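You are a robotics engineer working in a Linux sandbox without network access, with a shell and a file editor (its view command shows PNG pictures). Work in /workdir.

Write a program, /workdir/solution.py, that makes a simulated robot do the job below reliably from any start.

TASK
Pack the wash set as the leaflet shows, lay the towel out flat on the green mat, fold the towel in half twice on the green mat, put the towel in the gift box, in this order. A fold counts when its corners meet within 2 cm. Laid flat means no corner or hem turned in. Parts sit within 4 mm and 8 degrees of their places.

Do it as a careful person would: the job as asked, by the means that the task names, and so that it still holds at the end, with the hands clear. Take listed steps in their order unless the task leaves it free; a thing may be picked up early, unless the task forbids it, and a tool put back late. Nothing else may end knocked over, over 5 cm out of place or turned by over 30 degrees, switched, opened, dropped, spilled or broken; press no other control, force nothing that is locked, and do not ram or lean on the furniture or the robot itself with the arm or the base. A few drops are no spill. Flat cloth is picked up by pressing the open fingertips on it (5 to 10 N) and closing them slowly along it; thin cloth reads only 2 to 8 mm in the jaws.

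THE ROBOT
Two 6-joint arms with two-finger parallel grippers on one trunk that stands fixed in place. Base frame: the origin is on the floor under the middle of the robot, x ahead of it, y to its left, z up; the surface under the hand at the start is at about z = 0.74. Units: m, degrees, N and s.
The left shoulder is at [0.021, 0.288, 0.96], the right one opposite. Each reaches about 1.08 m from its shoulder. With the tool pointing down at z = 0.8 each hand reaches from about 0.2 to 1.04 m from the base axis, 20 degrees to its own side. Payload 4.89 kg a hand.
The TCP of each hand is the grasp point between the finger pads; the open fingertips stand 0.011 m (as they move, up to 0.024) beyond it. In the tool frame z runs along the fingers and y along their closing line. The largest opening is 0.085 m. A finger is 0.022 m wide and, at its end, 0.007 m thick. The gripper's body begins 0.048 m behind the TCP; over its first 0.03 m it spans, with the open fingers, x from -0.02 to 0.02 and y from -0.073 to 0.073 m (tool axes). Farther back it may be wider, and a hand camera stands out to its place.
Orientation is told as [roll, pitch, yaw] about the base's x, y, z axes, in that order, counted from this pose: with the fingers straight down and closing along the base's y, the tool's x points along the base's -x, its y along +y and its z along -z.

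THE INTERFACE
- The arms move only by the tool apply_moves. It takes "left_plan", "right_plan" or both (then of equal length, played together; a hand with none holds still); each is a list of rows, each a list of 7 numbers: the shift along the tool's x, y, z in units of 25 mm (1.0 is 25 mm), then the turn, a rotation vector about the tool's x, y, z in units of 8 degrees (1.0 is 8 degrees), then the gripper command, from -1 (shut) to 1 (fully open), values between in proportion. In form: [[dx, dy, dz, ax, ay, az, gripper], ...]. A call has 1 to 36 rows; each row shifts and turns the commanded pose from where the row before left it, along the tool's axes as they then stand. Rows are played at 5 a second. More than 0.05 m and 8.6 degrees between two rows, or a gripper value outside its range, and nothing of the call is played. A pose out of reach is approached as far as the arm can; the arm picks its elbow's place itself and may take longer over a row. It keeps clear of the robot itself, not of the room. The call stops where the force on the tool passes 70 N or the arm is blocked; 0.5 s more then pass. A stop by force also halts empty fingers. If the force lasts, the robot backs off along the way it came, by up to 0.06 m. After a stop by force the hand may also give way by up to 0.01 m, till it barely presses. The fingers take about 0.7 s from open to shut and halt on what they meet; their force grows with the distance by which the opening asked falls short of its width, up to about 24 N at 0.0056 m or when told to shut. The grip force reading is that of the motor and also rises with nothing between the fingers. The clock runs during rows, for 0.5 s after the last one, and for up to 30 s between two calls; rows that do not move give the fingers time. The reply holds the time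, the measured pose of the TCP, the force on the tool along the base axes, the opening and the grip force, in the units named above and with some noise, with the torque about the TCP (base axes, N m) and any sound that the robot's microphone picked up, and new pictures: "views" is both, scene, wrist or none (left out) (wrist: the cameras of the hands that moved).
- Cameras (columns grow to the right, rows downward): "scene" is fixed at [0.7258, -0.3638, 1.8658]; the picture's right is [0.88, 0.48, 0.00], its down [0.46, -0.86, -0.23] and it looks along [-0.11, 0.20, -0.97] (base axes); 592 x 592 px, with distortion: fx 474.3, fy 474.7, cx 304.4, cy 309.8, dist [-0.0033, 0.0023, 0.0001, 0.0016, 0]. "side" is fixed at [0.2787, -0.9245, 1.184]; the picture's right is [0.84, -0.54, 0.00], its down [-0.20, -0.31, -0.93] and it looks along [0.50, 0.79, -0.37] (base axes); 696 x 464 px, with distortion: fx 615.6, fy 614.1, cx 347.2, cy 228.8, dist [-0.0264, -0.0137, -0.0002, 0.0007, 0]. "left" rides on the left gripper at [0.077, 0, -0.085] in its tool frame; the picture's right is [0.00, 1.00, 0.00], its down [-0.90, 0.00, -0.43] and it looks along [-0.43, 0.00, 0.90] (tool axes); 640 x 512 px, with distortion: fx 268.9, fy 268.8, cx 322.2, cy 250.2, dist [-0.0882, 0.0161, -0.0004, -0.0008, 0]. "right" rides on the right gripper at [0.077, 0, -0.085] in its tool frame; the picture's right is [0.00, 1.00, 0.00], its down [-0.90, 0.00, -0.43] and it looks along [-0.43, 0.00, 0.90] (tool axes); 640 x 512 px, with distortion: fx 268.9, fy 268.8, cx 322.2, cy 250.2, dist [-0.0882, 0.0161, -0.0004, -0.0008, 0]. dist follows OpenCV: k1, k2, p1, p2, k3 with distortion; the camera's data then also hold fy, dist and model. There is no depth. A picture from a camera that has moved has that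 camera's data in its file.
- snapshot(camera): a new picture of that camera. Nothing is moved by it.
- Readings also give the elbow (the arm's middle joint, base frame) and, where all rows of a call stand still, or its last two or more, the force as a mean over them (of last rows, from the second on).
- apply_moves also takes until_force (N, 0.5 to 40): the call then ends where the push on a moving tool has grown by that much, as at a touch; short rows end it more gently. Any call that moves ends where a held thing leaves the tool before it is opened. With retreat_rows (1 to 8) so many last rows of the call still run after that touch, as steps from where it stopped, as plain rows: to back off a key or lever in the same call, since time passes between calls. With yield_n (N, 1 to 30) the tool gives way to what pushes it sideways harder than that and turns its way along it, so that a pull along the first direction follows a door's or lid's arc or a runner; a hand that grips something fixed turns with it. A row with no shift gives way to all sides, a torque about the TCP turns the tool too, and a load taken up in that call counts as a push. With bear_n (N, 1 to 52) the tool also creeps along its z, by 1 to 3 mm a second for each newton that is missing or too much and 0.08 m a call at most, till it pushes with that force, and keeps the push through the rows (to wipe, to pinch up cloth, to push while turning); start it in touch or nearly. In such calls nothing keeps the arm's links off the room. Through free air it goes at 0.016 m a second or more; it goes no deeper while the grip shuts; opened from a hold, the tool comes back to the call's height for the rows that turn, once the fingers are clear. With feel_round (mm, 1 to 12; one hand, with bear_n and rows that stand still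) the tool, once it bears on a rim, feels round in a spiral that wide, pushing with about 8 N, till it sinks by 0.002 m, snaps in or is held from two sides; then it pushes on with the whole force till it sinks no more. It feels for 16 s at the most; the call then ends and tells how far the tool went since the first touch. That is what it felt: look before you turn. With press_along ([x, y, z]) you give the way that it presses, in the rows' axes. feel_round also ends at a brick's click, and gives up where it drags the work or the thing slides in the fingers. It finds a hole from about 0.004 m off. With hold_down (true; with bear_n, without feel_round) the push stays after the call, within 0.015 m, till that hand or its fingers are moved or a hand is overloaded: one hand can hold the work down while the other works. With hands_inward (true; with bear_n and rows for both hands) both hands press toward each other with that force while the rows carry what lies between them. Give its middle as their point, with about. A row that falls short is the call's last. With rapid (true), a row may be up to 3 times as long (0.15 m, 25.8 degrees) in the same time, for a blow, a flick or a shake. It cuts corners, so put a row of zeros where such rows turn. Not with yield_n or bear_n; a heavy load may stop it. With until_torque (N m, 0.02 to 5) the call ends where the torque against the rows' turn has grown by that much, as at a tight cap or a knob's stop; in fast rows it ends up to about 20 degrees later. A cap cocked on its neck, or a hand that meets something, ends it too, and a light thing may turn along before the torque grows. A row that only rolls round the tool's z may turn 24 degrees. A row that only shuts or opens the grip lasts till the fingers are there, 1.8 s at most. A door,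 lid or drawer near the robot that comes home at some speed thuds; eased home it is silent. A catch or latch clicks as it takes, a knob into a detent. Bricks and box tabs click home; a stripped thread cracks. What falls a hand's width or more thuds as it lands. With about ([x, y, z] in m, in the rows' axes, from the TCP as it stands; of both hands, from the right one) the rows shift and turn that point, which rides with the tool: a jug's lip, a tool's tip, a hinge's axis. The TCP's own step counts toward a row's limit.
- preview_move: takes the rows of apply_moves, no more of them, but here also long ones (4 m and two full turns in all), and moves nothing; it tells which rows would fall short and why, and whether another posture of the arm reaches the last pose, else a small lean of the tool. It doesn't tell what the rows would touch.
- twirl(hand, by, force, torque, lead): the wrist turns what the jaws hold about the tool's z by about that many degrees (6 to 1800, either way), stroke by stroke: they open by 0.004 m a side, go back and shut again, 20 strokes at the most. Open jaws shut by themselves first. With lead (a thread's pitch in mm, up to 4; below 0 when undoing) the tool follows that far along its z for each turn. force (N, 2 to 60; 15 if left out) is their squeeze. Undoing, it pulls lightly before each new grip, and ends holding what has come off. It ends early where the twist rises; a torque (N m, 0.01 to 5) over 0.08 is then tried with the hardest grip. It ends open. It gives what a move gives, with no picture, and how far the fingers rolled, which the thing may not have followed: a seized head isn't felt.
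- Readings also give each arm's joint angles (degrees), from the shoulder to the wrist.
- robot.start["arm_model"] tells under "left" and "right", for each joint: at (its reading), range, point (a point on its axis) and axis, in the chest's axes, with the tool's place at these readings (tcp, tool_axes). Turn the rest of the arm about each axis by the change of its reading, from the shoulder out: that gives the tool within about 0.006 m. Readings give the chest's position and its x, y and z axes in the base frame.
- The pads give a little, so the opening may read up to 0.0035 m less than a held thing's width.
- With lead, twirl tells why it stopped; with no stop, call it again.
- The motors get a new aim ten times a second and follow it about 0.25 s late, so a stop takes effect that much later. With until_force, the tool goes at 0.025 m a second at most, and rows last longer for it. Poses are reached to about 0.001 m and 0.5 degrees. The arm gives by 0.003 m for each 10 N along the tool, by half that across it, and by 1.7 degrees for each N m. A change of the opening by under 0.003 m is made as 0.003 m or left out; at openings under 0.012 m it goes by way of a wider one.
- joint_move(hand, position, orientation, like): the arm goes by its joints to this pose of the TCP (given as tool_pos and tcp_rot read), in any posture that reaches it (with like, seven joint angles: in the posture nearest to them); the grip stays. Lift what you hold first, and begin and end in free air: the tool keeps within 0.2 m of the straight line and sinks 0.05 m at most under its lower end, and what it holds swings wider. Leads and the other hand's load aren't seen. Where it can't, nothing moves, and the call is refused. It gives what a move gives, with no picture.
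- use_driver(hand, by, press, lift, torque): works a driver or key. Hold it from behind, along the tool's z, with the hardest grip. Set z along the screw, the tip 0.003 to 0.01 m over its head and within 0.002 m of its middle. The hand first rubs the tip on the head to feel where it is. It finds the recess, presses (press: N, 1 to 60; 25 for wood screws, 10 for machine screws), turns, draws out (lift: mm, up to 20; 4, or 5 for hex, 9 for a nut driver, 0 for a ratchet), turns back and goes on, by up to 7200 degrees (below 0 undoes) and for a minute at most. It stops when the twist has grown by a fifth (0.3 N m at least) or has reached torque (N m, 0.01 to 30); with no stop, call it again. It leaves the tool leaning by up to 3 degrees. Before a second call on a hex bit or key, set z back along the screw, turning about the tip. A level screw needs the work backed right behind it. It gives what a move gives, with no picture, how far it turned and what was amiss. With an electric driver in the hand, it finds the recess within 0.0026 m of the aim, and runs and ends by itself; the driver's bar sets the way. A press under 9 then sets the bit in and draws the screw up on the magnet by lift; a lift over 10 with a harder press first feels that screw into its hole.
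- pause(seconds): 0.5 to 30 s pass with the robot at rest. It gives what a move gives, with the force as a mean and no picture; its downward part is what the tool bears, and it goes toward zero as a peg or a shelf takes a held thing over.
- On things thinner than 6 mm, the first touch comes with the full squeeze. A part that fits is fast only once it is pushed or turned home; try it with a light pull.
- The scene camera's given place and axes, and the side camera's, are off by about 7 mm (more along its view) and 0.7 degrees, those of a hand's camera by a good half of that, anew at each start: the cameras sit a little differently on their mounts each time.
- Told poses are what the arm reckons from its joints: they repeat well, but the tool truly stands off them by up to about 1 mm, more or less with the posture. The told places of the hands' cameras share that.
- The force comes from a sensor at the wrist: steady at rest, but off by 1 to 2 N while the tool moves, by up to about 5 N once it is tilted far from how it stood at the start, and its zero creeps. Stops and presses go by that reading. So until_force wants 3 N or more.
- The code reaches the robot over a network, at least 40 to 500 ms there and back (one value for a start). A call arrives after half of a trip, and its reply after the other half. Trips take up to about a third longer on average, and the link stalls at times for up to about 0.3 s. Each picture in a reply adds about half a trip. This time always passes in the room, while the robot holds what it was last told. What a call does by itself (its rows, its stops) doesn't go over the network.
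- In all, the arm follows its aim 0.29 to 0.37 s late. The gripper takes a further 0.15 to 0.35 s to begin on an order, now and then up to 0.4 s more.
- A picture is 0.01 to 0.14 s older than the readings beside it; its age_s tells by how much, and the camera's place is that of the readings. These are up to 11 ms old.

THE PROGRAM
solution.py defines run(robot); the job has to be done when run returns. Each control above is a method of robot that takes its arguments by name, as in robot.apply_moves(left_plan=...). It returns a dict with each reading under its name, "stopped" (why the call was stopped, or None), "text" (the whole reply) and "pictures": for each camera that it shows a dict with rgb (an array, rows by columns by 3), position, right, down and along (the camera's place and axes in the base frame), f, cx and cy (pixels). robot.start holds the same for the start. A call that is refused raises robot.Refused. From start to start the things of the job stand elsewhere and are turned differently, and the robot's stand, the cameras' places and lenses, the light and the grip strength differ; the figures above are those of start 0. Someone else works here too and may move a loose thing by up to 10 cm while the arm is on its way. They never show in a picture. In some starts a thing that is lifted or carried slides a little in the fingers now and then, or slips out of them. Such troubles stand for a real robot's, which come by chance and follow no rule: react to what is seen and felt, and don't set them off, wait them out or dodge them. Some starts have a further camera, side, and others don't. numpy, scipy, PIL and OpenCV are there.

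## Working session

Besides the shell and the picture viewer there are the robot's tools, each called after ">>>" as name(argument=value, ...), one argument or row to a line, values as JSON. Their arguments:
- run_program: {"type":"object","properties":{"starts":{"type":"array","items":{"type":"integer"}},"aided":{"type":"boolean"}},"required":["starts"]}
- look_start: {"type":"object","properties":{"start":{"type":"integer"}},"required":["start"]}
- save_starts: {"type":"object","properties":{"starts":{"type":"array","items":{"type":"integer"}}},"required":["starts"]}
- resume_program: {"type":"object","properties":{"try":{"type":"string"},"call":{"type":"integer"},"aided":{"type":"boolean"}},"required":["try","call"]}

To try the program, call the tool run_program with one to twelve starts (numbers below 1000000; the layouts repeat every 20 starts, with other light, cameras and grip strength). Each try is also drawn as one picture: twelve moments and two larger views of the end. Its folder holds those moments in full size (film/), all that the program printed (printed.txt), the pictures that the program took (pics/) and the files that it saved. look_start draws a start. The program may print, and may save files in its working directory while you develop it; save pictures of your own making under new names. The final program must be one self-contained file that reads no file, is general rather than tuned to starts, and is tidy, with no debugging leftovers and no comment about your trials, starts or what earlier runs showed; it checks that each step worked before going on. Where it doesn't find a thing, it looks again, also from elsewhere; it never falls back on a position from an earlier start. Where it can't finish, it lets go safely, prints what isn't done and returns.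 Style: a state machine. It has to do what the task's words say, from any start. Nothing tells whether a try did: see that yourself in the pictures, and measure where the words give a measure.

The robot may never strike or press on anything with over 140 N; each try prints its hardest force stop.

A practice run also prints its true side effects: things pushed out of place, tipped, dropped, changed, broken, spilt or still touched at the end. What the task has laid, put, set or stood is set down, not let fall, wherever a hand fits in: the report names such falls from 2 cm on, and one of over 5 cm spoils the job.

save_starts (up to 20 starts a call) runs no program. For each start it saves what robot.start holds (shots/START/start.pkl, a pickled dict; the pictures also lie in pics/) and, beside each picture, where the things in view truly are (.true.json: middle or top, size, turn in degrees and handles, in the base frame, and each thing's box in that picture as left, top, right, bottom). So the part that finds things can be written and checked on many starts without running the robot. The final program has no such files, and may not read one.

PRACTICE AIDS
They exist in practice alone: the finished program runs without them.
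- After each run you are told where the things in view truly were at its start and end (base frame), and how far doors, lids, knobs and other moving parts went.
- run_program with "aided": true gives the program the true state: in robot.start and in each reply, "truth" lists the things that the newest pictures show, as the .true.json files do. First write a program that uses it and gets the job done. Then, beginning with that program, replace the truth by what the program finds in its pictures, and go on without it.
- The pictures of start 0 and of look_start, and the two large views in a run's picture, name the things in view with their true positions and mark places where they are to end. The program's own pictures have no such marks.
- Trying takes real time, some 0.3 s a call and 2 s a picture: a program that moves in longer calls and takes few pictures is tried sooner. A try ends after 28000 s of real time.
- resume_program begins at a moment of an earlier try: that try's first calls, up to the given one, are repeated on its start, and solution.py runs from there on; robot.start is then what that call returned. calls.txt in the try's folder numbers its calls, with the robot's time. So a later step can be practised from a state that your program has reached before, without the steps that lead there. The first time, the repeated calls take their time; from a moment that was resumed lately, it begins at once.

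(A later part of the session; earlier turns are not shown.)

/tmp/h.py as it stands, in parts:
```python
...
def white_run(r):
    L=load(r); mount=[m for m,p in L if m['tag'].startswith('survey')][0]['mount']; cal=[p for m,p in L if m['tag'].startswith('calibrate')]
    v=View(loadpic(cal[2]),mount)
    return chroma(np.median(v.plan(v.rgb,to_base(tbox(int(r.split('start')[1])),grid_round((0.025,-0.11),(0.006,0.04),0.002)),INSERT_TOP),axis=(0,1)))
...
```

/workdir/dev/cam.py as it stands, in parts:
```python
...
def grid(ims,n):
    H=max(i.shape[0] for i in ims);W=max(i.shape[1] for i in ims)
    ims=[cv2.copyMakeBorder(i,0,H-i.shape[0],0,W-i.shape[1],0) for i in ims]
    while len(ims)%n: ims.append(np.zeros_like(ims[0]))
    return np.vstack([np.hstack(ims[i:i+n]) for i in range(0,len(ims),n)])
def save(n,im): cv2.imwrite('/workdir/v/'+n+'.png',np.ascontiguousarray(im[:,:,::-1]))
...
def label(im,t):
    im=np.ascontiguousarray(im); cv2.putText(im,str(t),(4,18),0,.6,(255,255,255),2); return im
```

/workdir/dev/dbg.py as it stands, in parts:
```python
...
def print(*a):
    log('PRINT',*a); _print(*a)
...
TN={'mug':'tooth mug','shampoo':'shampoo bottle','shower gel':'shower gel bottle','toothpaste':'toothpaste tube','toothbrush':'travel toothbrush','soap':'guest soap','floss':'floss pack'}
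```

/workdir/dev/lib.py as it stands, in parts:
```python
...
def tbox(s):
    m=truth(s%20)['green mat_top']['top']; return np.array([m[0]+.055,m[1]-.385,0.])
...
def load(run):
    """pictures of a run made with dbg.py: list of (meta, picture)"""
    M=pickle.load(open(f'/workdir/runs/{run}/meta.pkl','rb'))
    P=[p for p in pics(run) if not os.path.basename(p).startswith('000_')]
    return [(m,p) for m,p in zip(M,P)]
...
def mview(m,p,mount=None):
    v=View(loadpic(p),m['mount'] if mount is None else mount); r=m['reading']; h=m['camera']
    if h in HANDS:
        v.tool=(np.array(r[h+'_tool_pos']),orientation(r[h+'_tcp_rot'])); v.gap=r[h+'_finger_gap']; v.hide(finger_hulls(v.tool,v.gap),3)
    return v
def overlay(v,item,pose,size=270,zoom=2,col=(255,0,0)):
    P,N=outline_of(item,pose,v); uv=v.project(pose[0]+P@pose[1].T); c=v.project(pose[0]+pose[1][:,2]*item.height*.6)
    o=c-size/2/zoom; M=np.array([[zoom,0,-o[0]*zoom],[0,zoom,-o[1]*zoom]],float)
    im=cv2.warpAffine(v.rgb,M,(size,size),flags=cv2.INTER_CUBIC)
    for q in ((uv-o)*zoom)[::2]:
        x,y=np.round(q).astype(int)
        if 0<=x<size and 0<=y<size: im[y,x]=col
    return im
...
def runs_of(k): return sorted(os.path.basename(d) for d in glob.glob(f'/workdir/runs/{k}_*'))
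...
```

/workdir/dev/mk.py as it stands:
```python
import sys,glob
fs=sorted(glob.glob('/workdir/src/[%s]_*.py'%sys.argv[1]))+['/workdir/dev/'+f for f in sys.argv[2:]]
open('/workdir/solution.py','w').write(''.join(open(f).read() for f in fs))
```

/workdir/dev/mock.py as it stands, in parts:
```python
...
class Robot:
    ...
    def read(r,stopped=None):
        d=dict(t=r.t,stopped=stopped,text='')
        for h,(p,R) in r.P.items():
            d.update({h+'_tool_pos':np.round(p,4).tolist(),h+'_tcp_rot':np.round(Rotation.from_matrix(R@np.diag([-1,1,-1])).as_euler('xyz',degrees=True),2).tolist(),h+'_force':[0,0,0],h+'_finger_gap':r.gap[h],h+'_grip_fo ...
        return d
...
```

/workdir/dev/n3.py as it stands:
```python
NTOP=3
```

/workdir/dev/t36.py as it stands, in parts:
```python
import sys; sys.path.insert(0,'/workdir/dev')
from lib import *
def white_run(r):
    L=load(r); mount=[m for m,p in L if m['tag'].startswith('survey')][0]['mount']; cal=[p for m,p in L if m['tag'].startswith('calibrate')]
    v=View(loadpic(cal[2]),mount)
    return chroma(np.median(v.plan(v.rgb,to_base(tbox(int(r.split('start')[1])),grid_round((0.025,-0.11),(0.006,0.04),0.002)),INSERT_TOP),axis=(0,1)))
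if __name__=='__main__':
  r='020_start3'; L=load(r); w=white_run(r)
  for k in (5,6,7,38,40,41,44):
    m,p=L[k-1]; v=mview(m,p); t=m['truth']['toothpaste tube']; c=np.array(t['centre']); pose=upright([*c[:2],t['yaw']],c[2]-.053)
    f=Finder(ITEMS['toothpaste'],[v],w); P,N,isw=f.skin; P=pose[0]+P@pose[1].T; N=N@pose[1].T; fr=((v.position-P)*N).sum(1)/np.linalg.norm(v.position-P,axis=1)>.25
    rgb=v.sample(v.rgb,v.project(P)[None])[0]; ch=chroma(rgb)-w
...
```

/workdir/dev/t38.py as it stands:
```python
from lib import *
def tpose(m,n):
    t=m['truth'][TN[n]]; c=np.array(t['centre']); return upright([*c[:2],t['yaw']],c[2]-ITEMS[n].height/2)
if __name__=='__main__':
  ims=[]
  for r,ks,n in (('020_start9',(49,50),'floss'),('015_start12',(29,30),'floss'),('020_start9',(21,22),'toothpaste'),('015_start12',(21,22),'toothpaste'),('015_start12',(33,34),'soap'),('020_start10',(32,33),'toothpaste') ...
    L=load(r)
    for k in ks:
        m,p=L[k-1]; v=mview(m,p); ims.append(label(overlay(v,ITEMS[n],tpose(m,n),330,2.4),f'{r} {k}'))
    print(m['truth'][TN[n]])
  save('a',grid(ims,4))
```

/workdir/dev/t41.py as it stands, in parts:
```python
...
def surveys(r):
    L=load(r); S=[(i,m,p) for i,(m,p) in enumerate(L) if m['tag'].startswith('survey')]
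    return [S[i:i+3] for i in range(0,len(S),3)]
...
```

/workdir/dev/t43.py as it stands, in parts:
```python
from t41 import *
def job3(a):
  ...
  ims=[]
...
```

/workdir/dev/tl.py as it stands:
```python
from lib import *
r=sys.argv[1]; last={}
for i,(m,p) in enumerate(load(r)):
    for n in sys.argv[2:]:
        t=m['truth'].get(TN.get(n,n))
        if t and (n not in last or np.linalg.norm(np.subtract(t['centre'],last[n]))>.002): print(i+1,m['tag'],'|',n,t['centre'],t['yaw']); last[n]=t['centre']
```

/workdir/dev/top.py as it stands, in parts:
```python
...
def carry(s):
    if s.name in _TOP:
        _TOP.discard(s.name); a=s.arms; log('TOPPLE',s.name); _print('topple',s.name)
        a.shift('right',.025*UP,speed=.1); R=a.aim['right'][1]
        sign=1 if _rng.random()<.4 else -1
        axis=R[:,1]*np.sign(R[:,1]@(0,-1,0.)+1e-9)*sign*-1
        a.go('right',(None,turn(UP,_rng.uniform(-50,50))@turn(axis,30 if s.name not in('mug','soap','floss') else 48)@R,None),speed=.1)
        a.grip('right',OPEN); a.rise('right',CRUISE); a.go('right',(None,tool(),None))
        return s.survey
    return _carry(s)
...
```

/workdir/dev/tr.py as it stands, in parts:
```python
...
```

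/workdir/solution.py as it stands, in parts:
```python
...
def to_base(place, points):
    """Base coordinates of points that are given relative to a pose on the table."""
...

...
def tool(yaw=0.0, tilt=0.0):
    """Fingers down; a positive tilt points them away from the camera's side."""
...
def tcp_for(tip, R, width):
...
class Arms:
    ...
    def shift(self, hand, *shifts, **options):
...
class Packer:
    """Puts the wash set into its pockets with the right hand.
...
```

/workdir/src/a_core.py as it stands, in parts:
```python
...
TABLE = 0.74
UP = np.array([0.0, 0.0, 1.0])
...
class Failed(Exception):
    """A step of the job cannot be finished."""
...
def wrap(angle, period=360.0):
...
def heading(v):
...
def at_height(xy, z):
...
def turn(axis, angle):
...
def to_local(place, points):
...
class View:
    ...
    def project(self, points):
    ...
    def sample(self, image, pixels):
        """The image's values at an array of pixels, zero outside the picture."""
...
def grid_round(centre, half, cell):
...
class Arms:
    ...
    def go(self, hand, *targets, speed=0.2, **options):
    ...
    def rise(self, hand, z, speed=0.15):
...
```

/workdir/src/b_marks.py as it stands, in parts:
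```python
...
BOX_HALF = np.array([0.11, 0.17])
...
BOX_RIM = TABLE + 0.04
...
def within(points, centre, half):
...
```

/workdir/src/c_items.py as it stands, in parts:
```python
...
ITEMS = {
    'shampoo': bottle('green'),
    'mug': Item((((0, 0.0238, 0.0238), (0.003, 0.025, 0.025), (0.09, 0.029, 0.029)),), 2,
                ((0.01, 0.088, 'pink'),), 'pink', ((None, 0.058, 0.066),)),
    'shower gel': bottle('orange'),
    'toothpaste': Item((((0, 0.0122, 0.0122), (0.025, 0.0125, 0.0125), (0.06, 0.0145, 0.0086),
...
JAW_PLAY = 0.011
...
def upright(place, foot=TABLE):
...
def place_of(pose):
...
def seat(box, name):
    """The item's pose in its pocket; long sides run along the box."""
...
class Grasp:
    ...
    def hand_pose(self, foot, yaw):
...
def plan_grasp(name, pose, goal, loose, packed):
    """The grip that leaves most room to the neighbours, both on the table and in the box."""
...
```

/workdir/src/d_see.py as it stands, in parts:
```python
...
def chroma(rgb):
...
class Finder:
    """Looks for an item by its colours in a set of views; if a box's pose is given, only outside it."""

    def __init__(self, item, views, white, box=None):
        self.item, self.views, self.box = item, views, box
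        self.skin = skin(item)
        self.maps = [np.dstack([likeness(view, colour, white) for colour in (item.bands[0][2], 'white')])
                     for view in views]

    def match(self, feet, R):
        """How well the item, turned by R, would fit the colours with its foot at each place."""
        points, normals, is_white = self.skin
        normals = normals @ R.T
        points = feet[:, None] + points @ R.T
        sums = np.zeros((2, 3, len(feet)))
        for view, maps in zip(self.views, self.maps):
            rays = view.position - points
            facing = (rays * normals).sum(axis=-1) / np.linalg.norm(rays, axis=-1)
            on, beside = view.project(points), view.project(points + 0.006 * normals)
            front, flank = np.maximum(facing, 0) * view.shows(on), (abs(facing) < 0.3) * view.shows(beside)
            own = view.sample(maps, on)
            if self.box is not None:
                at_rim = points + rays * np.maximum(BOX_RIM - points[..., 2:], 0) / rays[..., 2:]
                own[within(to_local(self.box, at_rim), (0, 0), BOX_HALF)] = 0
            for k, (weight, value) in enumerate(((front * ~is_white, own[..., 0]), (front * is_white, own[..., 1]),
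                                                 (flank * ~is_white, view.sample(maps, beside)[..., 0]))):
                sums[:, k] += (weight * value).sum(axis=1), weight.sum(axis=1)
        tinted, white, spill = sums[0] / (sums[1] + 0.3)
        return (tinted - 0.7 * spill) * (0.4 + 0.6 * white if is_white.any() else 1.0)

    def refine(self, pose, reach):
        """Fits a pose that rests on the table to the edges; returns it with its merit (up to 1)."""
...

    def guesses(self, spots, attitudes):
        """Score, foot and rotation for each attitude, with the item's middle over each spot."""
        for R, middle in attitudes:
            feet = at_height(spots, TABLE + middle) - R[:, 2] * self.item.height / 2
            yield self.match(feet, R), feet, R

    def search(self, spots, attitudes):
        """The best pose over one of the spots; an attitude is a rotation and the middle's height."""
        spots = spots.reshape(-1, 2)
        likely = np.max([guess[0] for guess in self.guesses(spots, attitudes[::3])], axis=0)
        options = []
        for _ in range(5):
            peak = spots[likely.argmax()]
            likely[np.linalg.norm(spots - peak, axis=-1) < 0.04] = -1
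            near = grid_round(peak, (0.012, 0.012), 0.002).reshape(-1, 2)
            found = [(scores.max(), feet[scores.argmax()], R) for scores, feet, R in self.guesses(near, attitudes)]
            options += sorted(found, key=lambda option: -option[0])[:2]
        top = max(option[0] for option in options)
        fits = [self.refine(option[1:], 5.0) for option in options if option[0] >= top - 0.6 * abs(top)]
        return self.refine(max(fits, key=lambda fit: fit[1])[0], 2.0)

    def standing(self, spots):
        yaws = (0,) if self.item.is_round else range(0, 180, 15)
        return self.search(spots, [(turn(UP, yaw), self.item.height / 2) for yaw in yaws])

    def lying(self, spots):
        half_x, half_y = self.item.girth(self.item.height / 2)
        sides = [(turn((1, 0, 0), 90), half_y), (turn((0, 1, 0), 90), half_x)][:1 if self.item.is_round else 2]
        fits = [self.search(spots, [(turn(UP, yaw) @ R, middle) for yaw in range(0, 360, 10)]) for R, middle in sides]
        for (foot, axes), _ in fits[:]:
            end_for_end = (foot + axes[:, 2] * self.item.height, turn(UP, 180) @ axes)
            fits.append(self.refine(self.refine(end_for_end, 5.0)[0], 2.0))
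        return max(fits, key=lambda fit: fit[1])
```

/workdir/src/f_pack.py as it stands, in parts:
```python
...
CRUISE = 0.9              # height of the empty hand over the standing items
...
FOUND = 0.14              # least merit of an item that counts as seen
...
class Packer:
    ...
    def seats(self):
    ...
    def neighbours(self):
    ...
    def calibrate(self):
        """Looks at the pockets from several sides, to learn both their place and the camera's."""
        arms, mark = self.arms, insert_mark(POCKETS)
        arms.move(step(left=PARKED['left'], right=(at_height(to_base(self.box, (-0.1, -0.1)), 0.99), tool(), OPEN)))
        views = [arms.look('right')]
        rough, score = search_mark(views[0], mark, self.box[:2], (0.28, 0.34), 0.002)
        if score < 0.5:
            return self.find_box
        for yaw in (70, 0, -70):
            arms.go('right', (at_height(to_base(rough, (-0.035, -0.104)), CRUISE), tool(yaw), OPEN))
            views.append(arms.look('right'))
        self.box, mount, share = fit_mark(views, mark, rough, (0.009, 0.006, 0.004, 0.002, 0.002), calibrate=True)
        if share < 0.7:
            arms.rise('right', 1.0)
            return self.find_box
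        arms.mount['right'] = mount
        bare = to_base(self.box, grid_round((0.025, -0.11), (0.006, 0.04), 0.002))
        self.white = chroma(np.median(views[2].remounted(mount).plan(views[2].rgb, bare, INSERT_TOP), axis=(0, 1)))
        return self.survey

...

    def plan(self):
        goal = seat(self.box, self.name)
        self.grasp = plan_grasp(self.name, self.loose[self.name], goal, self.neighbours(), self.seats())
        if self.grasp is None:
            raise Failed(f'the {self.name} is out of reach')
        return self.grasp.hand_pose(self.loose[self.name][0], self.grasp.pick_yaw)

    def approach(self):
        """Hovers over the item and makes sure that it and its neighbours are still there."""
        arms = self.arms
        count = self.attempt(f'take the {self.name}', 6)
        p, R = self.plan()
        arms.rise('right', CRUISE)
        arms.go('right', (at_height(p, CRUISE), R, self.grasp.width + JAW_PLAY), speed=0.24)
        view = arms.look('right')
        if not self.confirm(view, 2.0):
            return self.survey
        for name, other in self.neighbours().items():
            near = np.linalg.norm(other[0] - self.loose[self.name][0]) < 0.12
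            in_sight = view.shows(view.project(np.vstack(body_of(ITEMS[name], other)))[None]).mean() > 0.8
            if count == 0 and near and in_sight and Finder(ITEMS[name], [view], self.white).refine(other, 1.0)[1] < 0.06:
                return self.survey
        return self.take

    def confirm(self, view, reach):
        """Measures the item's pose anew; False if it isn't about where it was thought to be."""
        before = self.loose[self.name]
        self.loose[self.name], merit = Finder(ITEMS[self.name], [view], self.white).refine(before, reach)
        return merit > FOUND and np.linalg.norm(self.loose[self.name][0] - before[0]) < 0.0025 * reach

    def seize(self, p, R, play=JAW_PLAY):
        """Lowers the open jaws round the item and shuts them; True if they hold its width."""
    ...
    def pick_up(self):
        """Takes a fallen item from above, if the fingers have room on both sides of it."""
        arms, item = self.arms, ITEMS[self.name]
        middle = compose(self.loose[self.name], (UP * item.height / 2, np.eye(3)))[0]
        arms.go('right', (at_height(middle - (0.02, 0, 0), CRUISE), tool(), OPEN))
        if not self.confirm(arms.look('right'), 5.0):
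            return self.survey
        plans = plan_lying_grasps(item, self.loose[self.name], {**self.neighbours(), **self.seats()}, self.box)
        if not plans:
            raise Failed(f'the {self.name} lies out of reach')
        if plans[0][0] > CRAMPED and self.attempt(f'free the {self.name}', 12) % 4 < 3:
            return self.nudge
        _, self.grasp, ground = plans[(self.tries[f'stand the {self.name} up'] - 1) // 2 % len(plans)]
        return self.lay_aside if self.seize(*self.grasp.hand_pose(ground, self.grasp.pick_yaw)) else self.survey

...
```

View /workdir/v/a.png

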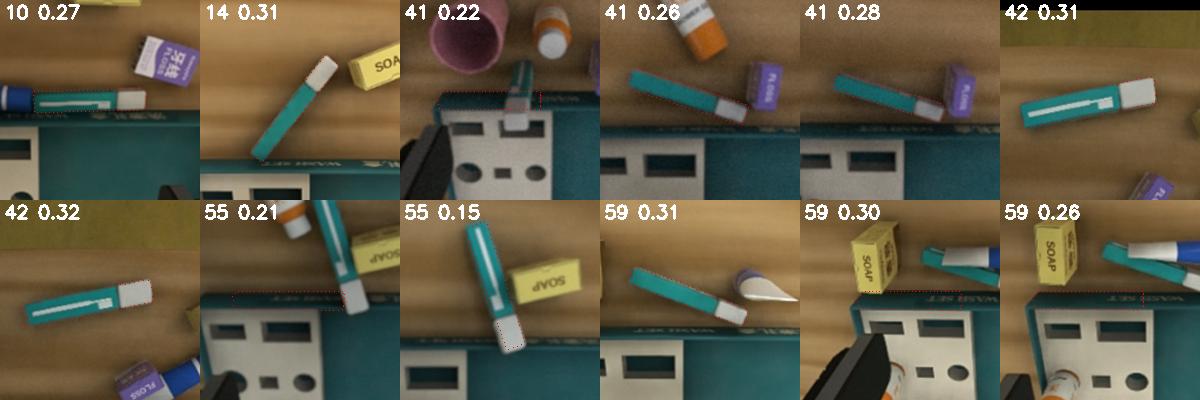

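```bash
cd /workdir; python3 - <<'EOF'
def sub(f,a,b):
    s=open(f).read(); assert s.count(a)==1,(f,a,s.count(a)); open(f,'w').write(s.replace(a,b))
D='src/d_see.py'; F='src/f_pack.py'
sub(D,'''            if self.box is not None:
                at_rim = points + rays * np.maximum(BOX_RIM - points[..., 2:], 0) / rays[..., 2:]
                own[within(to_local(self.box, at_rim), (0, 0), BOX_HALF)] = 0
''','''            for z in (TABLE, BOX_RIM) if self.box is not None else ():
                crossing = points + rays * (z - points[..., 2:]) / rays[..., 2:]
                own[(points[..., 2] < BOX_RIM) & within(to_local(self.box, crossing), (0, 0), BOX_HALF)] = 0
''')
sub(D,"if a box's pose is given, only outside it.","given the box's pose, it disregards the box's.")
sub(F,'''    def plan(self):
        goal = seat(self.box, self.name)
        self.grasp = plan_grasp(self.name, self.loose[self.name], goal, self.neighbours(), self.seats())
        if self.grasp is None:
            raise Failed(f'the {self.name} is out of reach')
        return self.grasp.hand_pose(self.loose[self.name][0], self.grasp.pick_yaw)
''','''    def plan(self):
        """Chooses a grip and returns the hand's pose for it; None if the item is out of reach."""
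        goal = seat(self.box, self.name)
        self.grasp = plan_grasp(self.name, self.loose[self.name], goal, self.neighbours(), self.seats())
        return self.grasp and self.grasp.hand_pose(self.loose[self.name][0], self.grasp.pick_yaw)
''')
sub(F,'''        p, R = self.plan()
        arms.rise('right', CRUISE)
        arms.go('right', (at_height(p, CRUISE), R, self.grasp.width + JAW_PLAY), speed=0.24)
''','''        pose = self.plan()
        if not pose:
            return self.survey
        arms.rise('right', CRUISE)
        arms.go('right', (at_height(pose[0], CRUISE), pose[1], self.grasp.width + JAW_PLAY), speed=0.24)
''')
sub(F,'''        p, R = self.plan()
        if not self.seize(p, R):
            return self.survey
        if ITEMS[self.name].is_round:
            twist = heading(R[:, 0]) - place_of''','''        pose = self.plan()
        if not (pose and self.seize(*pose)):
            return self.survey
        if ITEMS[self.name].is_round:
            twist = heading(pose[1][:, 0]) - place_of''')
sub(F,'''            raise Failed(f'the {self.name} lies out of reach')''','''            return self.survey''')
EOF
cd dev; cat > t44.py <<'EOF'
from t43 import *
def job4(a):
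    r,k,n=a; S=surveys(r)[k]; V=[mview(m,p) for _,m,p in S]; box=tbox(int(r.split('start')[1])); t=S[2][1]['truth'][TN[n]]
    pose=upright([*t['centre'][:2],t['yaw']]); w=white_run(r)
    return n,[round(float(Finder(ITEMS[n],V,w,b).refine(pose,2.)[1]),2) for b in (None,box)]
if __name__=='__main__':
  J=[(r,k,'toothbrush') for r,ks in (('021_start41',(0,2)),('021_start55',(1,)),('021_start59',(3,))) for k in ks]
  for o in Pool(2).map(job3,J): print(*o[:4],'stand %.2f lie %.2f'%o[4:6],np.round(o[6]))
  O=Pool(2).map(job4,[(r,0,n) for r in runs_of('021')+runs_of('015') for n in ITEMS])
  for n in ITEMS: print(n,sorted([o[1] for o in O if o[0]==n],key=lambda o:o[1])[:6])
EOF
time python3 t44.py
```

```text
021_start41 0 toothbrush 0 stand 0.27 lie 0.10 [ 1. 38.]
021_start41 2 toothbrush 90 stand 0.10 lie 0.26 [9. 1.]
021_start55 1 toothbrush 69 stand 0.09 lie 0.17 [18.  5.]
021_start59 3 toothbrush 90 stand 0.19 lie 0.31 [320.   1.]
shampoo [[0.26, 0.26], [0.28, 0.28], [0.29, 0.29], [0.3, 0.3], [0.31, 0.31], [0.32, 0.32]]
mug [[0.28, 0.28], [0.29, 0.29], [0.3, 0.3], [0.31, 0.31], [0.32, 0.32], [0.32, 0.32]]
shower gel [[0.28, 0.28], [0.29, 0.29], [0.29, 0.29], [0.29, 0.29], [0.3, 0.3], [0.3, 0.3]]
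toothpaste [[0.29, 0.29], [0.3, 0.3], [0.32, 0.32], [0.33, 0.33], [0.34, 0.34], [0.34, 0.34]]
toothbrush [[0.25, 0.25], [0.26, 0.26], [0.27, 0.27], [0.27, 0.27], [0.29, 0.29], [0.29, 0.29]]
floss [[0.29, 0.29], [0.34, 0.34], [0.35, 0.35], [0.35, 0.35], [0.35, 0.35], [0.36, 0.36]]
soap [[0.32, 0.32], [0.32, 0.32], [0.32, 0.32], [0.35, 0.35], [0.35, 0.35], [0.35, 0.35]]
real	4m59.731s
user	9m6.015s
sys	0m29.954s
```

```bash
cd /workdir/dev; python3 tl.py 021_start52 toothbrush | head -5;  grep -A8 -m1 "STATE approach toothbrush" ../runs/021_start52/log.txt | cut -c1-200; python3 tl.py 021_start59 floss soap| head -5; grep -A9 -m1 "STATE approach toothbrush" ../runs/021_start59/log.txt | cut -c1-200; python3 tl.py 021_start41 toothpaste | head -3; grep -A9 -m1 "STATE approach toothpaste" ../runs/021_start41/log.txt | cut -c1-200; for r in ../runs/021*; do awk '$1=="STATE"{if(s=="insert")printf "%s:%d ",n,c; s=$2;n=$3;c=0} $1=="[insert]"&&/as was asked/{c++}' $r/log.txt; echo; done
```

```text
1 calibrate None | toothbrush [0.561, -0.347, 0.797] -106.0
32 carry toothbrush | toothbrush [0.659, -0.432, 0.925] -89.0
33 carry toothbrush | toothbrush [0.718, -0.432, 0.863] -89.0
34 check_seat toothbrush | toothbrush [0.717, -0.432, 0.801] -90.0
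48 stand_up toothpaste | toothbrush [0.72, -0.428, 0.801] -90.0
STATE approach toothbrush
    plan_grasp Grasp(width=0.016, height=0.085, tilt=0, pick_yaw=np.float64(75.66317942489883), put_yaw=np.float64(90.2545856059574))
  [approach] t=305.3/1019 r p=[0.5615, -0.3455, 0.8998] r=[0.1, 0.0, 75.3] F=[0.4, 0.3, -0.6] gap=0.0276 gf=0.0 
  look 27 right approach toothbrush
    refine teal [0.2204, 0.8011, 0.0] 0.1389
    confirm False
STATE survey toothbrush
  [survey] t=307.0/1024 r p=[0.5615, -0.3456, 0.8998] r=[0.1, 0.0, 75.3] F=[0.5, 0.3, -0.6] gap=0.0276 gf=0.0 
  [survey] t=309.8/1026 r p=[0.5166, -0.5098, 0.9852] r=[-0.2, -0.2, 0.3] F=[0.3, 1.2, -0.3] gap=0.0847 gf=0.1 
1 calibrate None | floss [0.715, -0.152, 0.769] 22.0
1 calibrate None | soap [0.709, -0.4, 0.773] 11.0
25 survey toothbrush | soap [0.708, -0.409, 0.773] -4.0
STATE approach toothbrush
    plan_grasp Grasp(width=0.016, height=0.085, tilt=0, pick_yaw=np.float64(-81.21771406318112), put_yaw=np.float64(-90.20029459904777))
  [approach] t=135.0/374 r p=[0.7366, -0.3429, 0.8999] r=[0.0, -0.1, -81.4] F=[0.5, -0.6, -0.1] gap=0.0269 gf=0.1 
  look 20 right approach toothbrush
    refine teal [0.7978, 0.1352, 0.0] 0.4446
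    confirm True
    refine blue [-0.162, -0.1123, 0.0] 0.0
STATE survey toothbrush
  [survey] t=136.6/378 r p=[0.7368, -0.3432, 0.8998] r=[0.0, -0.1, -81.3] F=[0.5, -0.8, 0.3] gap=0.0269 gf=0.0 
  [survey] t=139.4/382 r p=[0.7127, -0.4602, 0.985] r=[0.1, 0.3, 0.0] F=[0.9, 0.1, 0.1] gap=0.0851 gf=0.0 
1 calibrate None | toothpaste [0.601, -0.193, 0.793] -7.0
29 carry toothpaste | toothpaste [0.708, -0.341, 0.921] -89.0
30 carry toothpaste | toothpaste [0.767, -0.341, 0.859] -90.0
STATE approach toothpaste
    plan_grasp Grasp(width=0.009, height=0.082, tilt=0, pick_yaw=np.float64(-69.90740522300644), put_yaw=np.float64(-89.64141967851037))
  [approach] t=228.2/1548 r p=[0.5996, -0.1929, 0.8996] r=[-0.1, -0.1, -69.8] F=[-0.7, -0.8, -0.2] gap=0.0204 gf=0.0 
  look 24 right approach toothpaste
    refine blue [1.4243, 0.1638, 0.0] 0.1579
    confirm True
STATE take toothpaste
    plan_grasp Grasp(width=0.009, height=0.082, tilt=0, pick_yaw=np.float64(-66.03017976854471), put_yaw=np.float64(-89.64141967851037))
  [seize] t=229.7/1552 r p=[0.6004, -0.1934, 0.8999] r=[-0.1, 0.0, -66.3] F=[0.9, -0.4, -0.1] gap=0.0204 gf=0.1 
  [seize] t=232.0/1554 r p=[0.6007, -0.1933, 0.8699] r=[-0.1, -0.1, -66.3] F=[0.4, -0.5, 2.7] gap=0.0204 gf=0.5 stopped in row 8 (right hand): the force on the tool changed by as much as was asked; th
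shampoo:1 mug:1 toothpaste:1 shower:1 
mug:1 shampoo:1 shower:1 
mug:1 shampoo:1 shower:1 toothbrush:1 toothpaste:1 floss:1 soap:1 
shampoo:1 
mug:1 shampoo:1 toothbrush:5 shower:1 toothpaste:1 floss:1 soap:2 
mug:1 shampoo:1 toothbrush:4 toothpaste:1 
shampoo:1 mug:1 toothbrush:1 toothpaste:1 shower:1 floss:2 soap:1 
mug:1 shampoo:1 toothbrush:1 shower:1 toothpaste:5 floss:1 soap:1 
shampoo:1 mug:1 toothpaste:1 shower:1 
shampoo:1 
mug:1 
shampoo:1 mug:1 shower:1 
```

```bash
cd /workdir; for c in green pink orange blue teal purple yellow; do echo $c $(for f in runs/015*/log.txt runs/02*/log.txt; do awk -v c=$c '$1=="STATE"{s=$2;k=0} $1=="refine"&&s=="approach"{k++; if(k==1&&$2==c)printf "%.2f\n",$NF}' $f; done | sort -n | head -14| tr '\n' ' '); done;  echo neighbours; for c in green pink orange blue teal purple yellow; do echo $c $(for f in runs/015*/log.txt runs/02*/log.txt; do awk -v c=$c '$1=="STATE"{s=$2;k=0} $1=="refine"&&s=="approach"{k++; if(k>1&&$2==c)printf "%.2f\n",$NF}' $f; done | sort -n | head -10| tr '\n' ' '); done; cd dev; cat > t45.py <<'EOF'
from lib import *
from t38 import tpose
ims=[]
for r,k,n in (('021_start52',27,'toothbrush'),('021_start52',31,'toothbrush'),('021_start41',21,'toothpaste'),('021_start41',22,'toothpaste'),('021_start41',23,'toothpaste'),('021_start41',24,'toothpaste'),('021_start59',20,'toothpaste'),('021_start59',20,'toothbrush')):
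    m,p=load(r)[k-1]; v=mview(m,p); ims.append(label(overlay(v,ITEMS[n],tpose(m,n),280,1.3),f'{r} {k}'))
save('a',grid(ims,4))
EOF
python3 t45.py
```

```text
green 0.17 0.25 0.32 0.33 0.33 0.33 0.33 0.34 0.34 0.34 0.34 0.34 0.34 0.34
pink 0.27 0.29 0.29 0.30 0.31 0.31 0.32 0.32 0.33 0.33 0.33 0.34 0.35 0.35
orange 0.28 0.28 0.29 0.29 0.29 0.29 0.30 0.30 0.31 0.31 0.31 0.31 0.31 0.32
blue 0.01 0.01 0.14 0.14 0.16 0.16 0.17 0.17 0.17 0.18 0.18 0.19 0.19 0.20
teal 0.03 0.13 0.14 0.14 0.17 0.21 0.25 0.26 0.26 0.26 0.28 0.30 0.30 0.33
purple 0.29 0.37 0.38 0.39 0.39 0.39 0.40 0.40 0.40 0.41 0.41 0.41 0.42 0.42
yellow 0.00 0.00 0.00 0.14 0.14 0.26 0.27 0.28 0.28 0.31 0.31 0.32 0.33 0.36
neighbours
green 0.32
pink 0.35 0.36 0.36
orange 0.29 0.31 0.31 0.32 0.32 0.32 0.32 0.32 0.32 0.32
blue 0.00 0.16 0.21 0.25 0.25 0.29 0.35 0.35 0.37 0.38
teal 0.10 0.18 0.24 0.24 0.25 0.26 0.28 0.28 0.28 0.29
purple 0.21 0.30 0.31 0.31 0.32 0.32 0.33 0.34 0.34 0.35
yellow 0.26 0.27 0.28 0.30 0.30 0.31 0.31 0.31 0.31 0.31
```

View /workdir/v/a.png

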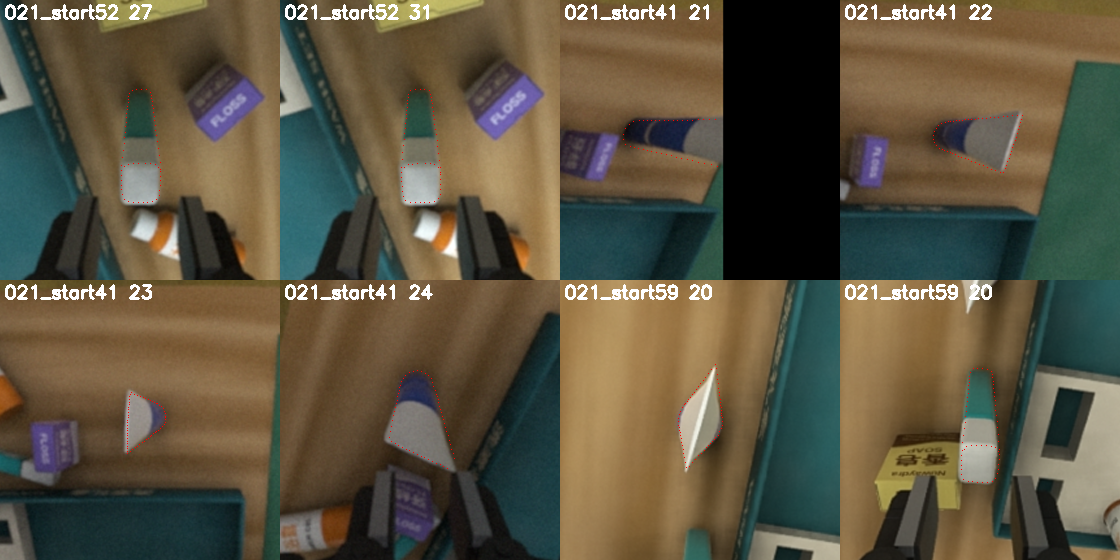

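```bash
cd /workdir/dev; cat > t46.py <<'EOF'
from lib import *
from t38 import tpose
from t36 import white_run
for n in ('toothbrush','toothpaste','shampoo'):
  o=[]
  for r in runs_of('015')+runs_of('021'):
    L=load(r); w=white_run(r)
    for k,(m,p) in enumerate(L):
        t=m['truth'].get(TN[n])
        if m['tag']=='approach '+n and t['tilt']<5:
            v=mview(m,p); pose=tpose(m,n); f=Finder(ITEMS[n],[v],w); P,N,isw=f.skin; P=pose[0]+P@pose[1].T; N=N@pose[1].T; fr=((v.position-P)*N).sum(1)/np.linalg.norm(v.position-P,axis=1)>.2
            rgb=v.sample(cv2.GaussianBlur(v.rgb,(0,0),.8),v.project(P)[None])[0]; ch=chroma(rgb)-w
            o.append((round(float(f.match(pose[0][None],pose[1])[0]),2),r[4:],np.round(np.median(ch[fr&~isw],0),2).tolist(),np.round(np.median(ch[fr&isw],0),2).tolist())); break
  o.sort(); print(n)
  for q in o[:7]+o[-2:]: print('  ',q[0],q[1],np.round(q[2:],2).tolist())
EOF
python3 t46.py
```

```text
toothbrush
   0.11 start52 [[-0.47, -0.13], [-0.03, 0.0]]
   0.21 start47 [[-0.36, -0.07], [-0.03, 0.07]]
   0.22 start8 [[-0.32, 0.01], [-0.04, 0.06]]
   0.3 start12 [[-0.49, -0.09], [-0.02, 0.05]]
   0.32 start41 [[-0.55, 0.05], [-0.04, 0.09]]
   0.37 start3 [[-0.46, -0.03], [-0.03, 0.06]]
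   0.41 start15 [[-0.57, -0.06], [-0.04, 0.03]]
   0.75 start14 [[-0.67, 0.04], [-0.04, 0.08]]
   0.78 start1 [[-0.66, 0.04], [-0.03, 0.08]]
toothpaste
   0.11 start43 [[0.09, 0.2], [0.03, -0.07]]
   0.12 start47 [[0.09, 0.2], [0.06, -0.01]]
   0.16 start3 [[0.1, 0.24], [0.03, -0.04]]
   0.19 start9 [[0.07, 0.19], [0.01, -0.01]]
   0.2 start55 [[0.07, 0.26], [0.01, 0.02]]
   0.21 start52 [[0.04, 0.29], [0.04, 0.0]]
   0.22 start1 [[0.06, 0.22], [0.03, 0.02]]
   0.54 start41 [[-0.04, 0.51], [-0.02, 0.06]]
   0.58 start8 [[-0.04, 0.46], [-0.01, 0.06]]
shampoo
   0.2 start12 [[-0.12, -0.38], [-0.04, 0.06]]
   0.35 start14 [[-0.4, -0.37], [-0.03, 0.06]]
   0.35 start59 [[-0.56, -0.42], [-0.04, 0.06]]
   0.37 start58 [[-0.46, -0.51], [-0.04, 0.04]]
   0.38 start3 [[-0.22, -0.34], [-0.05, 0.08]]
   0.39 start41 [[-0.58, -0.43], [-0.04, 0.07]]
   0.39 start52 [[-0.48, -0.4], [-0.04, 0.07]]
   0.49 start6 [[-0.37, -0.44], [-0.02, 0.04]]
   0.51 start8 [[-0.4, -0.54], [-0.02, 0.02]]
```

```bash
cd /workdir; python3 - <<'EOF'
def sub(f,a,b):
    s=open(f).read(); assert s.count(a)==1,(f,a,s.count(a)); open(f,'w').write(s.replace(a,b))
D='src/d_see.py'; F='src/f_pack.py'
sub(F,"return merit > FOUND and np.linalg.norm(","return merit > 0.6 * FOUND and np.linalg.norm(")
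sub(D,'''        return self.search(spots, [(turn(UP, yaw), self.item.height / 2) for yaw in yaws])
''','''        (foot, axes), _ = self.search(spots, [(turn(UP, yaw), self.item.height / 2) for yaw in yaws])
        return self.best_fit([(foot, turn(UP, yaw) @ axes) for yaw in yaws[::2]])
''')
sub(D,'''        fits = [self.refine(option[1:], 5.0) for option in options if option[0] >= top - 0.6 * abs(top)]
        return self.refine(max(fits, key=lambda fit: fit[1])[0], 2.0)
''','''        return self.best_fit([option[1:] for option in options if option[0] >= top - 0.6 * abs(top)])
''')
sub(D,'''    def guesses(self''','''    def best_fit(self, poses):
        return self.refine(max((self.refine(pose, 5.0) for pose in poses), key=lambda fit: fit[1])[0], 2.0)

    def guesses(self''')
sub(D,'''        for (foot, axes), _ in fits[:]:
            end_for_end = (foot + axes[:, 2] * self.item.height, turn(UP, 180) @ axes)
            fits.append(self.refine(self.refine(end_for_end, 5.0)[0], 2.0))
        return max(fits, key=lambda fit: fit[1])
''','''        end_for_end = [(foot + axes[:, 2] * self.item.height, turn(UP, 180) @ axes) for (foot, axes), _ in fits]
        return max(*fits, self.best_fit(end_for_end), key=lambda fit: fit[1])
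''')
EOF
cd dev; cat > t47.py <<'EOF'
from t41 import *
def job5(a):
    r,k,n=a; S=surveys(r)[k]; V=[mview(m,p) for _,m,p in S]; box=tbox(int(r.split('start')[1])); t=S[2][1]['truth'][TN[n]]
    if t['tilt']>5 or within(to_local(box,np.array(t['centre'])),(0,0),BOX_HALF): return None
    spots=grid_round(np.round(t['centre'][:2],2),(0.05,0.05),0.006); f=Finder(ITEMS[n],V,white_run(r),box)
    b=f.search(spots,[(turn(UP, yaw), f.item.height / 2) for yaw in range(0,180,15)]); a=f.best_fit([(b[0][0], turn(UP, yaw) @ b[0][1]) for yaw in range(0,180,30)])
    return r,k,n,[(round(1000*np.linalg.norm(q[0][0][:2]-t['centre'][:2]),1),round(abs(wrap(place_of(q[0])[2]-t['yaw'],180))),round(float(q[1]),2)) for q in (b,a)]
if __name__=='__main__':
  J=[(r,k,n) for r in runs_of('021') for k in range(min(3,len(surveys(r)))) for n in ('toothpaste','toothbrush','floss')]
  O=[o for o in Pool(2).map(job5,J) if o]; print(len(O))
  for o in O:
    if max(q[0] for q in o[3])>2.5 or max(q[1] for q in o[3])>6: print(*o[:3],np.array(o[3]).tolist())
EOF
time python3 t47.py
```

```text
100
021_start41 0 toothbrush [[0.8, 16.0, 0.27], [1.0, 0.0, 0.27]]
021_start41 1 toothbrush [[1.5, 31.0, 0.23], [0.7, 2.0, 0.24]]
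021_start41 2 toothpaste [[1.7, 40.0, 0.25], [2.0, 0.0, 0.34]]
021_start48 0 toothbrush [[2.4, 72.0, 0.27], [2.2, 2.0, 0.32]]
021_start52 0 toothpaste [[2.9, 1.0, 0.34], [2.9, 1.0, 0.34]]
021_start55 0 toothbrush [[1.6, 2.0, 0.3], [1.7, 7.0, 0.3]]
021_start57 2 toothpaste [[1.5, 62.0, 0.25], [1.2, 1.0, 0.44]]
021_start59 0 toothbrush [[2.0, 2.0, 0.33], [1.6, 8.0, 0.34]]
real	5m41.043s
user	10m30.318s
sys	0m10.955s
```

```bash
cd /workdir; cat > dev/wall.py <<'EOF'
_TOP=set(['shampoo']); _W=[0]
_fc=Packer.find_clearing; _su=Packer.stand_up; _ci=Packer.choose_item
def find_clearing(s):
    r=_fc(s)
    if not _W[0]: s.clearing=np.array([*to_base(s.box,(-0.03,-0.17-0.016-0.021)),s.box[2]+(0 if abs(wrap(heading(s.loose[s.name][1][:,2])))<90 else 180)])
    return r
def stand_up(s):
    if _W[0]: return _su(s)
    _W[0]=1; a=s.arms; foot,axes=s.loose[s.name]; R=tool(90); mid=foot+.04*axes[:,2]; mid[2]=TABLE+.016
    p=tcp_for(mid+(0,-.034,-.006),R,0.)
    a.go('right',(at_height(p,CRUISE),R,0.),(p+.03*UP,R,0.),(p,R,0.),speed=.1); a.shift('right',np.array([0,.03,0]),speed=.012,until_force=3); a.shift('right',np.array([0,-.01,0])); a.rise('right',CRUISE)
    return s.survey
def choose_item(s):
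    return None if 'shampoo' in s.packed else _ci(s)
Packer.find_clearing=find_clearing; Packer.stand_up=stand_up; Packer.choose_item=choose_item
EOF
python3 dev/mk.py a-g dbg.py full.py n3.py top.py wall.py; sed -i 's/<.4 else/<.4 else/' solution.py
```

```text
(no output)
```

>>> run_program(
  starts=[41,42,47,49],
  aided=true,
)

```text
start 41: the program ran to its end; ended at 482 s after 137 calls; force stops 0; side effects: none; picture: runs/022_start41/film.png
truly, at the start (base frame, m): tooth mug middle [0.572, -0.392, 0.785], turned -103.0 degrees; shampoo bottle middle [0.54, -0.22, 0.786], turned 53.0 degrees; shower gel bottle middle [0.577, -0.323, 0.786], turned 8.0 degrees; toothpaste tube middle [0.601, -0.193, 0.793], turned -7.0 degrees; travel toothbrush middle [0.633, -0.353, 0.797], turned -88.0 degrees; guest soap middle [0.609, -0.511, 0.773], turned 16.0 degrees; floss pack middle [0.622, -0.27, 0.769], turned -4.0 degrees; towel middle [0.742, 0.375, 0.758], its own corners [[0.744, 0.464, 0.744], [0.793, 0.35, 0.742], [0.681, 0.243, 0.745], [0.665, 0.439, 0.744]], 37% lying open; green mat top [0.72, 0.105, 0.742], turned -90.0 degrees; gift box top [0.775, -0.218, 0.744], turned -90.0 degrees; gift box middle [0.775, -0.28, 0.76], turned -90.0 degrees
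truly, at the end (base frame, m): tooth mug middle [0.844, -0.358, 0.789], turned -103.0 degrees; shampoo bottle middle [0.745, -0.466, 0.756], turned -90.0 degrees; shower gel bottle middle [0.577, -0.323, 0.786], turned 8.0 degrees; toothpaste tube middle [0.629, -0.169, 0.749], turned 172.0 degrees; travel toothbrush middle [0.633, -0.353, 0.797], turned -88.0 degrees; guest soap middle [0.609, -0.511, 0.773], turned 16.0 degrees; floss pack middle [0.622, -0.27, 0.769], turned -4.0 degrees; towel middle [0.742, 0.375, 0.758], its own corners [[0.744, 0.464, 0.744], [0.793, 0.35, 0.742], [0.681, 0.243, 0.745], [0.665, 0.439, 0.744]], 37% lying open; green mat top [0.72, 0.105, 0.742], turned -90.0 degrees; gift box top [0.775, -0.218, 0.744], turned -90.0 degrees
topple shampoo
Stopped: could not stand the shampoo up. Not done: pack the shampoo, pack the shower gel, pack the toothpaste, pack the toothbrush, pack the floss, pack the soap, lay the towel flat, fold the towel twice, put the towel in the gift box.
survey*8 choose_item*9 approach*2 take*2 carry*2 insert*1 release*1 check_seat*1 find_clearing*7 pick_up*6

start 42: the program ran to its end; ended at 465 s after 139 calls; force stops 0; side effects: none; picture: runs/022_start42/film.png
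truly, at the start (base frame, m): tooth mug middle [0.671, -0.367, 0.785], turned 72.0 degrees; shampoo bottle middle [0.669, -0.066, 0.786], turned -80.0 degrees; shower gel bottle middle [0.66, -0.228, 0.786], turned -23.0 degrees; toothpaste tube middle [0.719, -0.14, 0.793], turned 104.0 degrees; travel toothbrush middle [0.694, -0.276, 0.797], turned -84.0 degrees; guest soap middle [0.649, -0.148, 0.773], turned -60.0 degrees; floss pack middle [0.722, -0.214, 0.769], turned -32.0 degrees; towel middle [0.802, 0.422, 0.759], its own corners [[0.814, 0.511, 0.744], [0.844, 0.391, 0.742], [0.729, 0.309, 0.745], [0.732, 0.508, 0.743]], 37% lying open; green mat top [0.82, 0.155, 0.742], turned -90.0 degrees; gift box top [0.875, -0.168, 0.744], turned -90.0 degrees
truly, at the end (base frame, m): tooth mug middle [0.943, -0.308, 0.789], turned 73.0 degrees; shampoo bottle middle [0.846, -0.416, 0.756], turned -90.0 degrees; shower gel bottle middle [0.66, -0.228, 0.786], turned -23.0 degrees; toothpaste tube middle [0.719, -0.14, 0.793], turned 104.0 degrees; travel toothbrush middle [0.694, -0.276, 0.797], turned -84.0 degrees; guest soap middle [0.649, -0.148, 0.773], turned -60.0 degrees; floss pack middle [0.722, -0.214, 0.769], turned -32.0 degrees; towel middle [0.802, 0.422, 0.759], its own corners [[0.814, 0.511, 0.744], [0.844, 0.391, 0.742], [0.729, 0.309, 0.745], [0.732, 0.508, 0.743]], 37% lying open; green mat top [0.82, 0.155, 0.742], turned -90.0 degrees; gift box top [0.875, -0.167, 0.744], turned -90.0 degrees
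topple shampoo
Stopped: could not stand the shampoo up. Not done: pack the shampoo, pack the shower gel, pack the toothpaste, pack the toothbrush, pack the floss, pack the soap, lay the towel flat, fold the towel twice, put the towel in the gift box.
survey*8 choose_item*9 approach*2 take*2 carry*2 insert*1 release*1 check_seat*1 find_clearing*7 pick_up*6

start 47: the program ran to its end; ended at 490 s after 137 calls; force stops 0; side effects: none; picture: runs/022_start47/film.png
truly, at the start (base frame, m): tooth mug middle [0.616, -0.329, 0.785], turned 85.0 degrees; shampoo bottle middle [0.601, -0.022, 0.786], turned 101.0 degrees; shower gel bottle middle [0.685, -0.39, 0.786], turned 63.0 degrees; toothpaste tube middle [0.624, -0.189, 0.793], turned -125.0 degrees; travel toothbrush middle [0.586, -0.135, 0.797], turned -113.0 degrees; guest soap middle [0.644, -0.086, 0.773], turned 86.0 degrees; floss pack middle [0.654, -0.023, 0.769], turned -61.0 degrees; towel middle [0.784, 0.523, 0.758], its own corners [[0.739, 0.604, 0.745], [0.835, 0.525, 0.742], [0.785, 0.388, 0.745], [0.68, 0.556, 0.743]], 36% lying open; green mat top [0.77, 0.205, 0.742], turned -90.0 degrees; gift box top [0.825, -0.118, 0.744], turned -90.0 degrees; gift box middle [0.825, -0.18, 0.76], turned -90.0 degrees
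truly, at the end (base frame, m): tooth mug middle [0.893, -0.257, 0.789], turned 85.0 degrees; shampoo bottle middle [0.794, -0.366, 0.756], turned 90.0 degrees; shower gel bottle middle [0.685, -0.39, 0.786], turned 63.0 degrees; toothpaste tube middle [0.624, -0.189, 0.793], turned -125.0 degrees; travel toothbrush middle [0.586, -0.135, 0.797], turned -113.0 degrees; guest soap middle [0.644, -0.086, 0.773], turned 86.0 degrees; floss pack middle [0.654, -0.023, 0.769], turned -62.0 degrees; towel middle [0.784, 0.523, 0.758], its own corners [[0.739, 0.604, 0.745], [0.835, 0.525, 0.742], [0.785, 0.388, 0.745], [0.68, 0.556, 0.743]], 36% lying open; green mat top [0.77, 0.205, 0.742], turned -90.0 degrees; gift box top [0.825, -0.118, 0.744], turned -90.0 degrees
topple shampoo
Stopped: could not stand the shampoo up. Not done: pack the shampoo, pack the shower gel, pack the toothpaste, pack the toothbrush, pack the floss, pack the soap, lay the towel flat, fold the towel twice, put the towel in the gift box.
survey*8 choose_item*9 approach*2 take*2 carry*2 insert*1 release*1 check_seat*1 find_clearing*7 pick_up*6

start 49: the program ran to its end; ended at 554 s after 148 calls; force stops 0; side effects: none; picture: runs/022_start49/film.png
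truly, at the start (base frame, m): tooth mug middle [0.651, -0.5, 0.785], turned -124.0 degrees; shampoo bottle middle [0.614, -0.181, 0.786], turned -1.0 degrees; shower gel bottle middle [0.65, -0.424, 0.786], turned 74.0 degrees; toothpaste tube middle [0.636, -0.259, 0.793], turned 7.0 degrees; travel toothbrush middle [0.664, -0.344, 0.797], turned -105.0 degrees; guest soap middle [0.612, -0.316, 0.773], turned -79.0 degrees; floss pack middle [0.563, -0.175, 0.769], turned 88.0 degrees; towel middle [0.742, 0.357, 0.757], its own corners [[0.73, 0.445, 0.744], [0.798, 0.341, 0.743], [0.687, 0.219, 0.745], [0.655, 0.413, 0.743]], 37% lying open; green mat top [0.77, 0.055, 0.742], turned -90.0 degrees; gift box top [0.825, -0.268, 0.744], turned -90.0 degrees; gift box middle [0.825, -0.33, 0.76], turned -90.0 degrees
truly, at the end (base frame, m): tooth mug middle [0.894, -0.407, 0.789], turned -125.0 degrees; shampoo bottle middle [0.796, -0.514, 0.756], turned -90.0 degrees; shower gel bottle middle [0.65, -0.424, 0.786], turned 74.0 degrees; toothpaste tube middle [0.636, -0.259, 0.793], turned 7.0 degrees; travel toothbrush middle [0.664, -0.344, 0.797], turned -105.0 degrees; guest soap middle [0.612, -0.316, 0.773], turned -79.0 degrees; floss pack middle [0.563, -0.175, 0.769], turned 88.0 degrees; towel middle [0.742, 0.357, 0.757], its own corners [[0.73, 0.445, 0.744], [0.798, 0.341, 0.743], [0.687, 0.219, 0.745], [0.655, 0.413, 0.743]], 37% lying open; green mat top [0.77, 0.055, 0.742], turned -90.0 degrees; gift box top [0.825, -0.267, 0.744], turned -90.0 degrees
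topple shampoo
Stopped: could not stand the shampoo up. Not done: pack the shampoo, pack the shower gel, pack the toothpaste, pack the toothbrush, pack the floss, pack the soap, lay the towel flat, fold the towel twice, put the towel in the gift box.
survey*9 choose_item*10 approach*3 take*3 carry*2 insert*1 release*1 check_seat*1 find_clearing*7 pick_up*6
```

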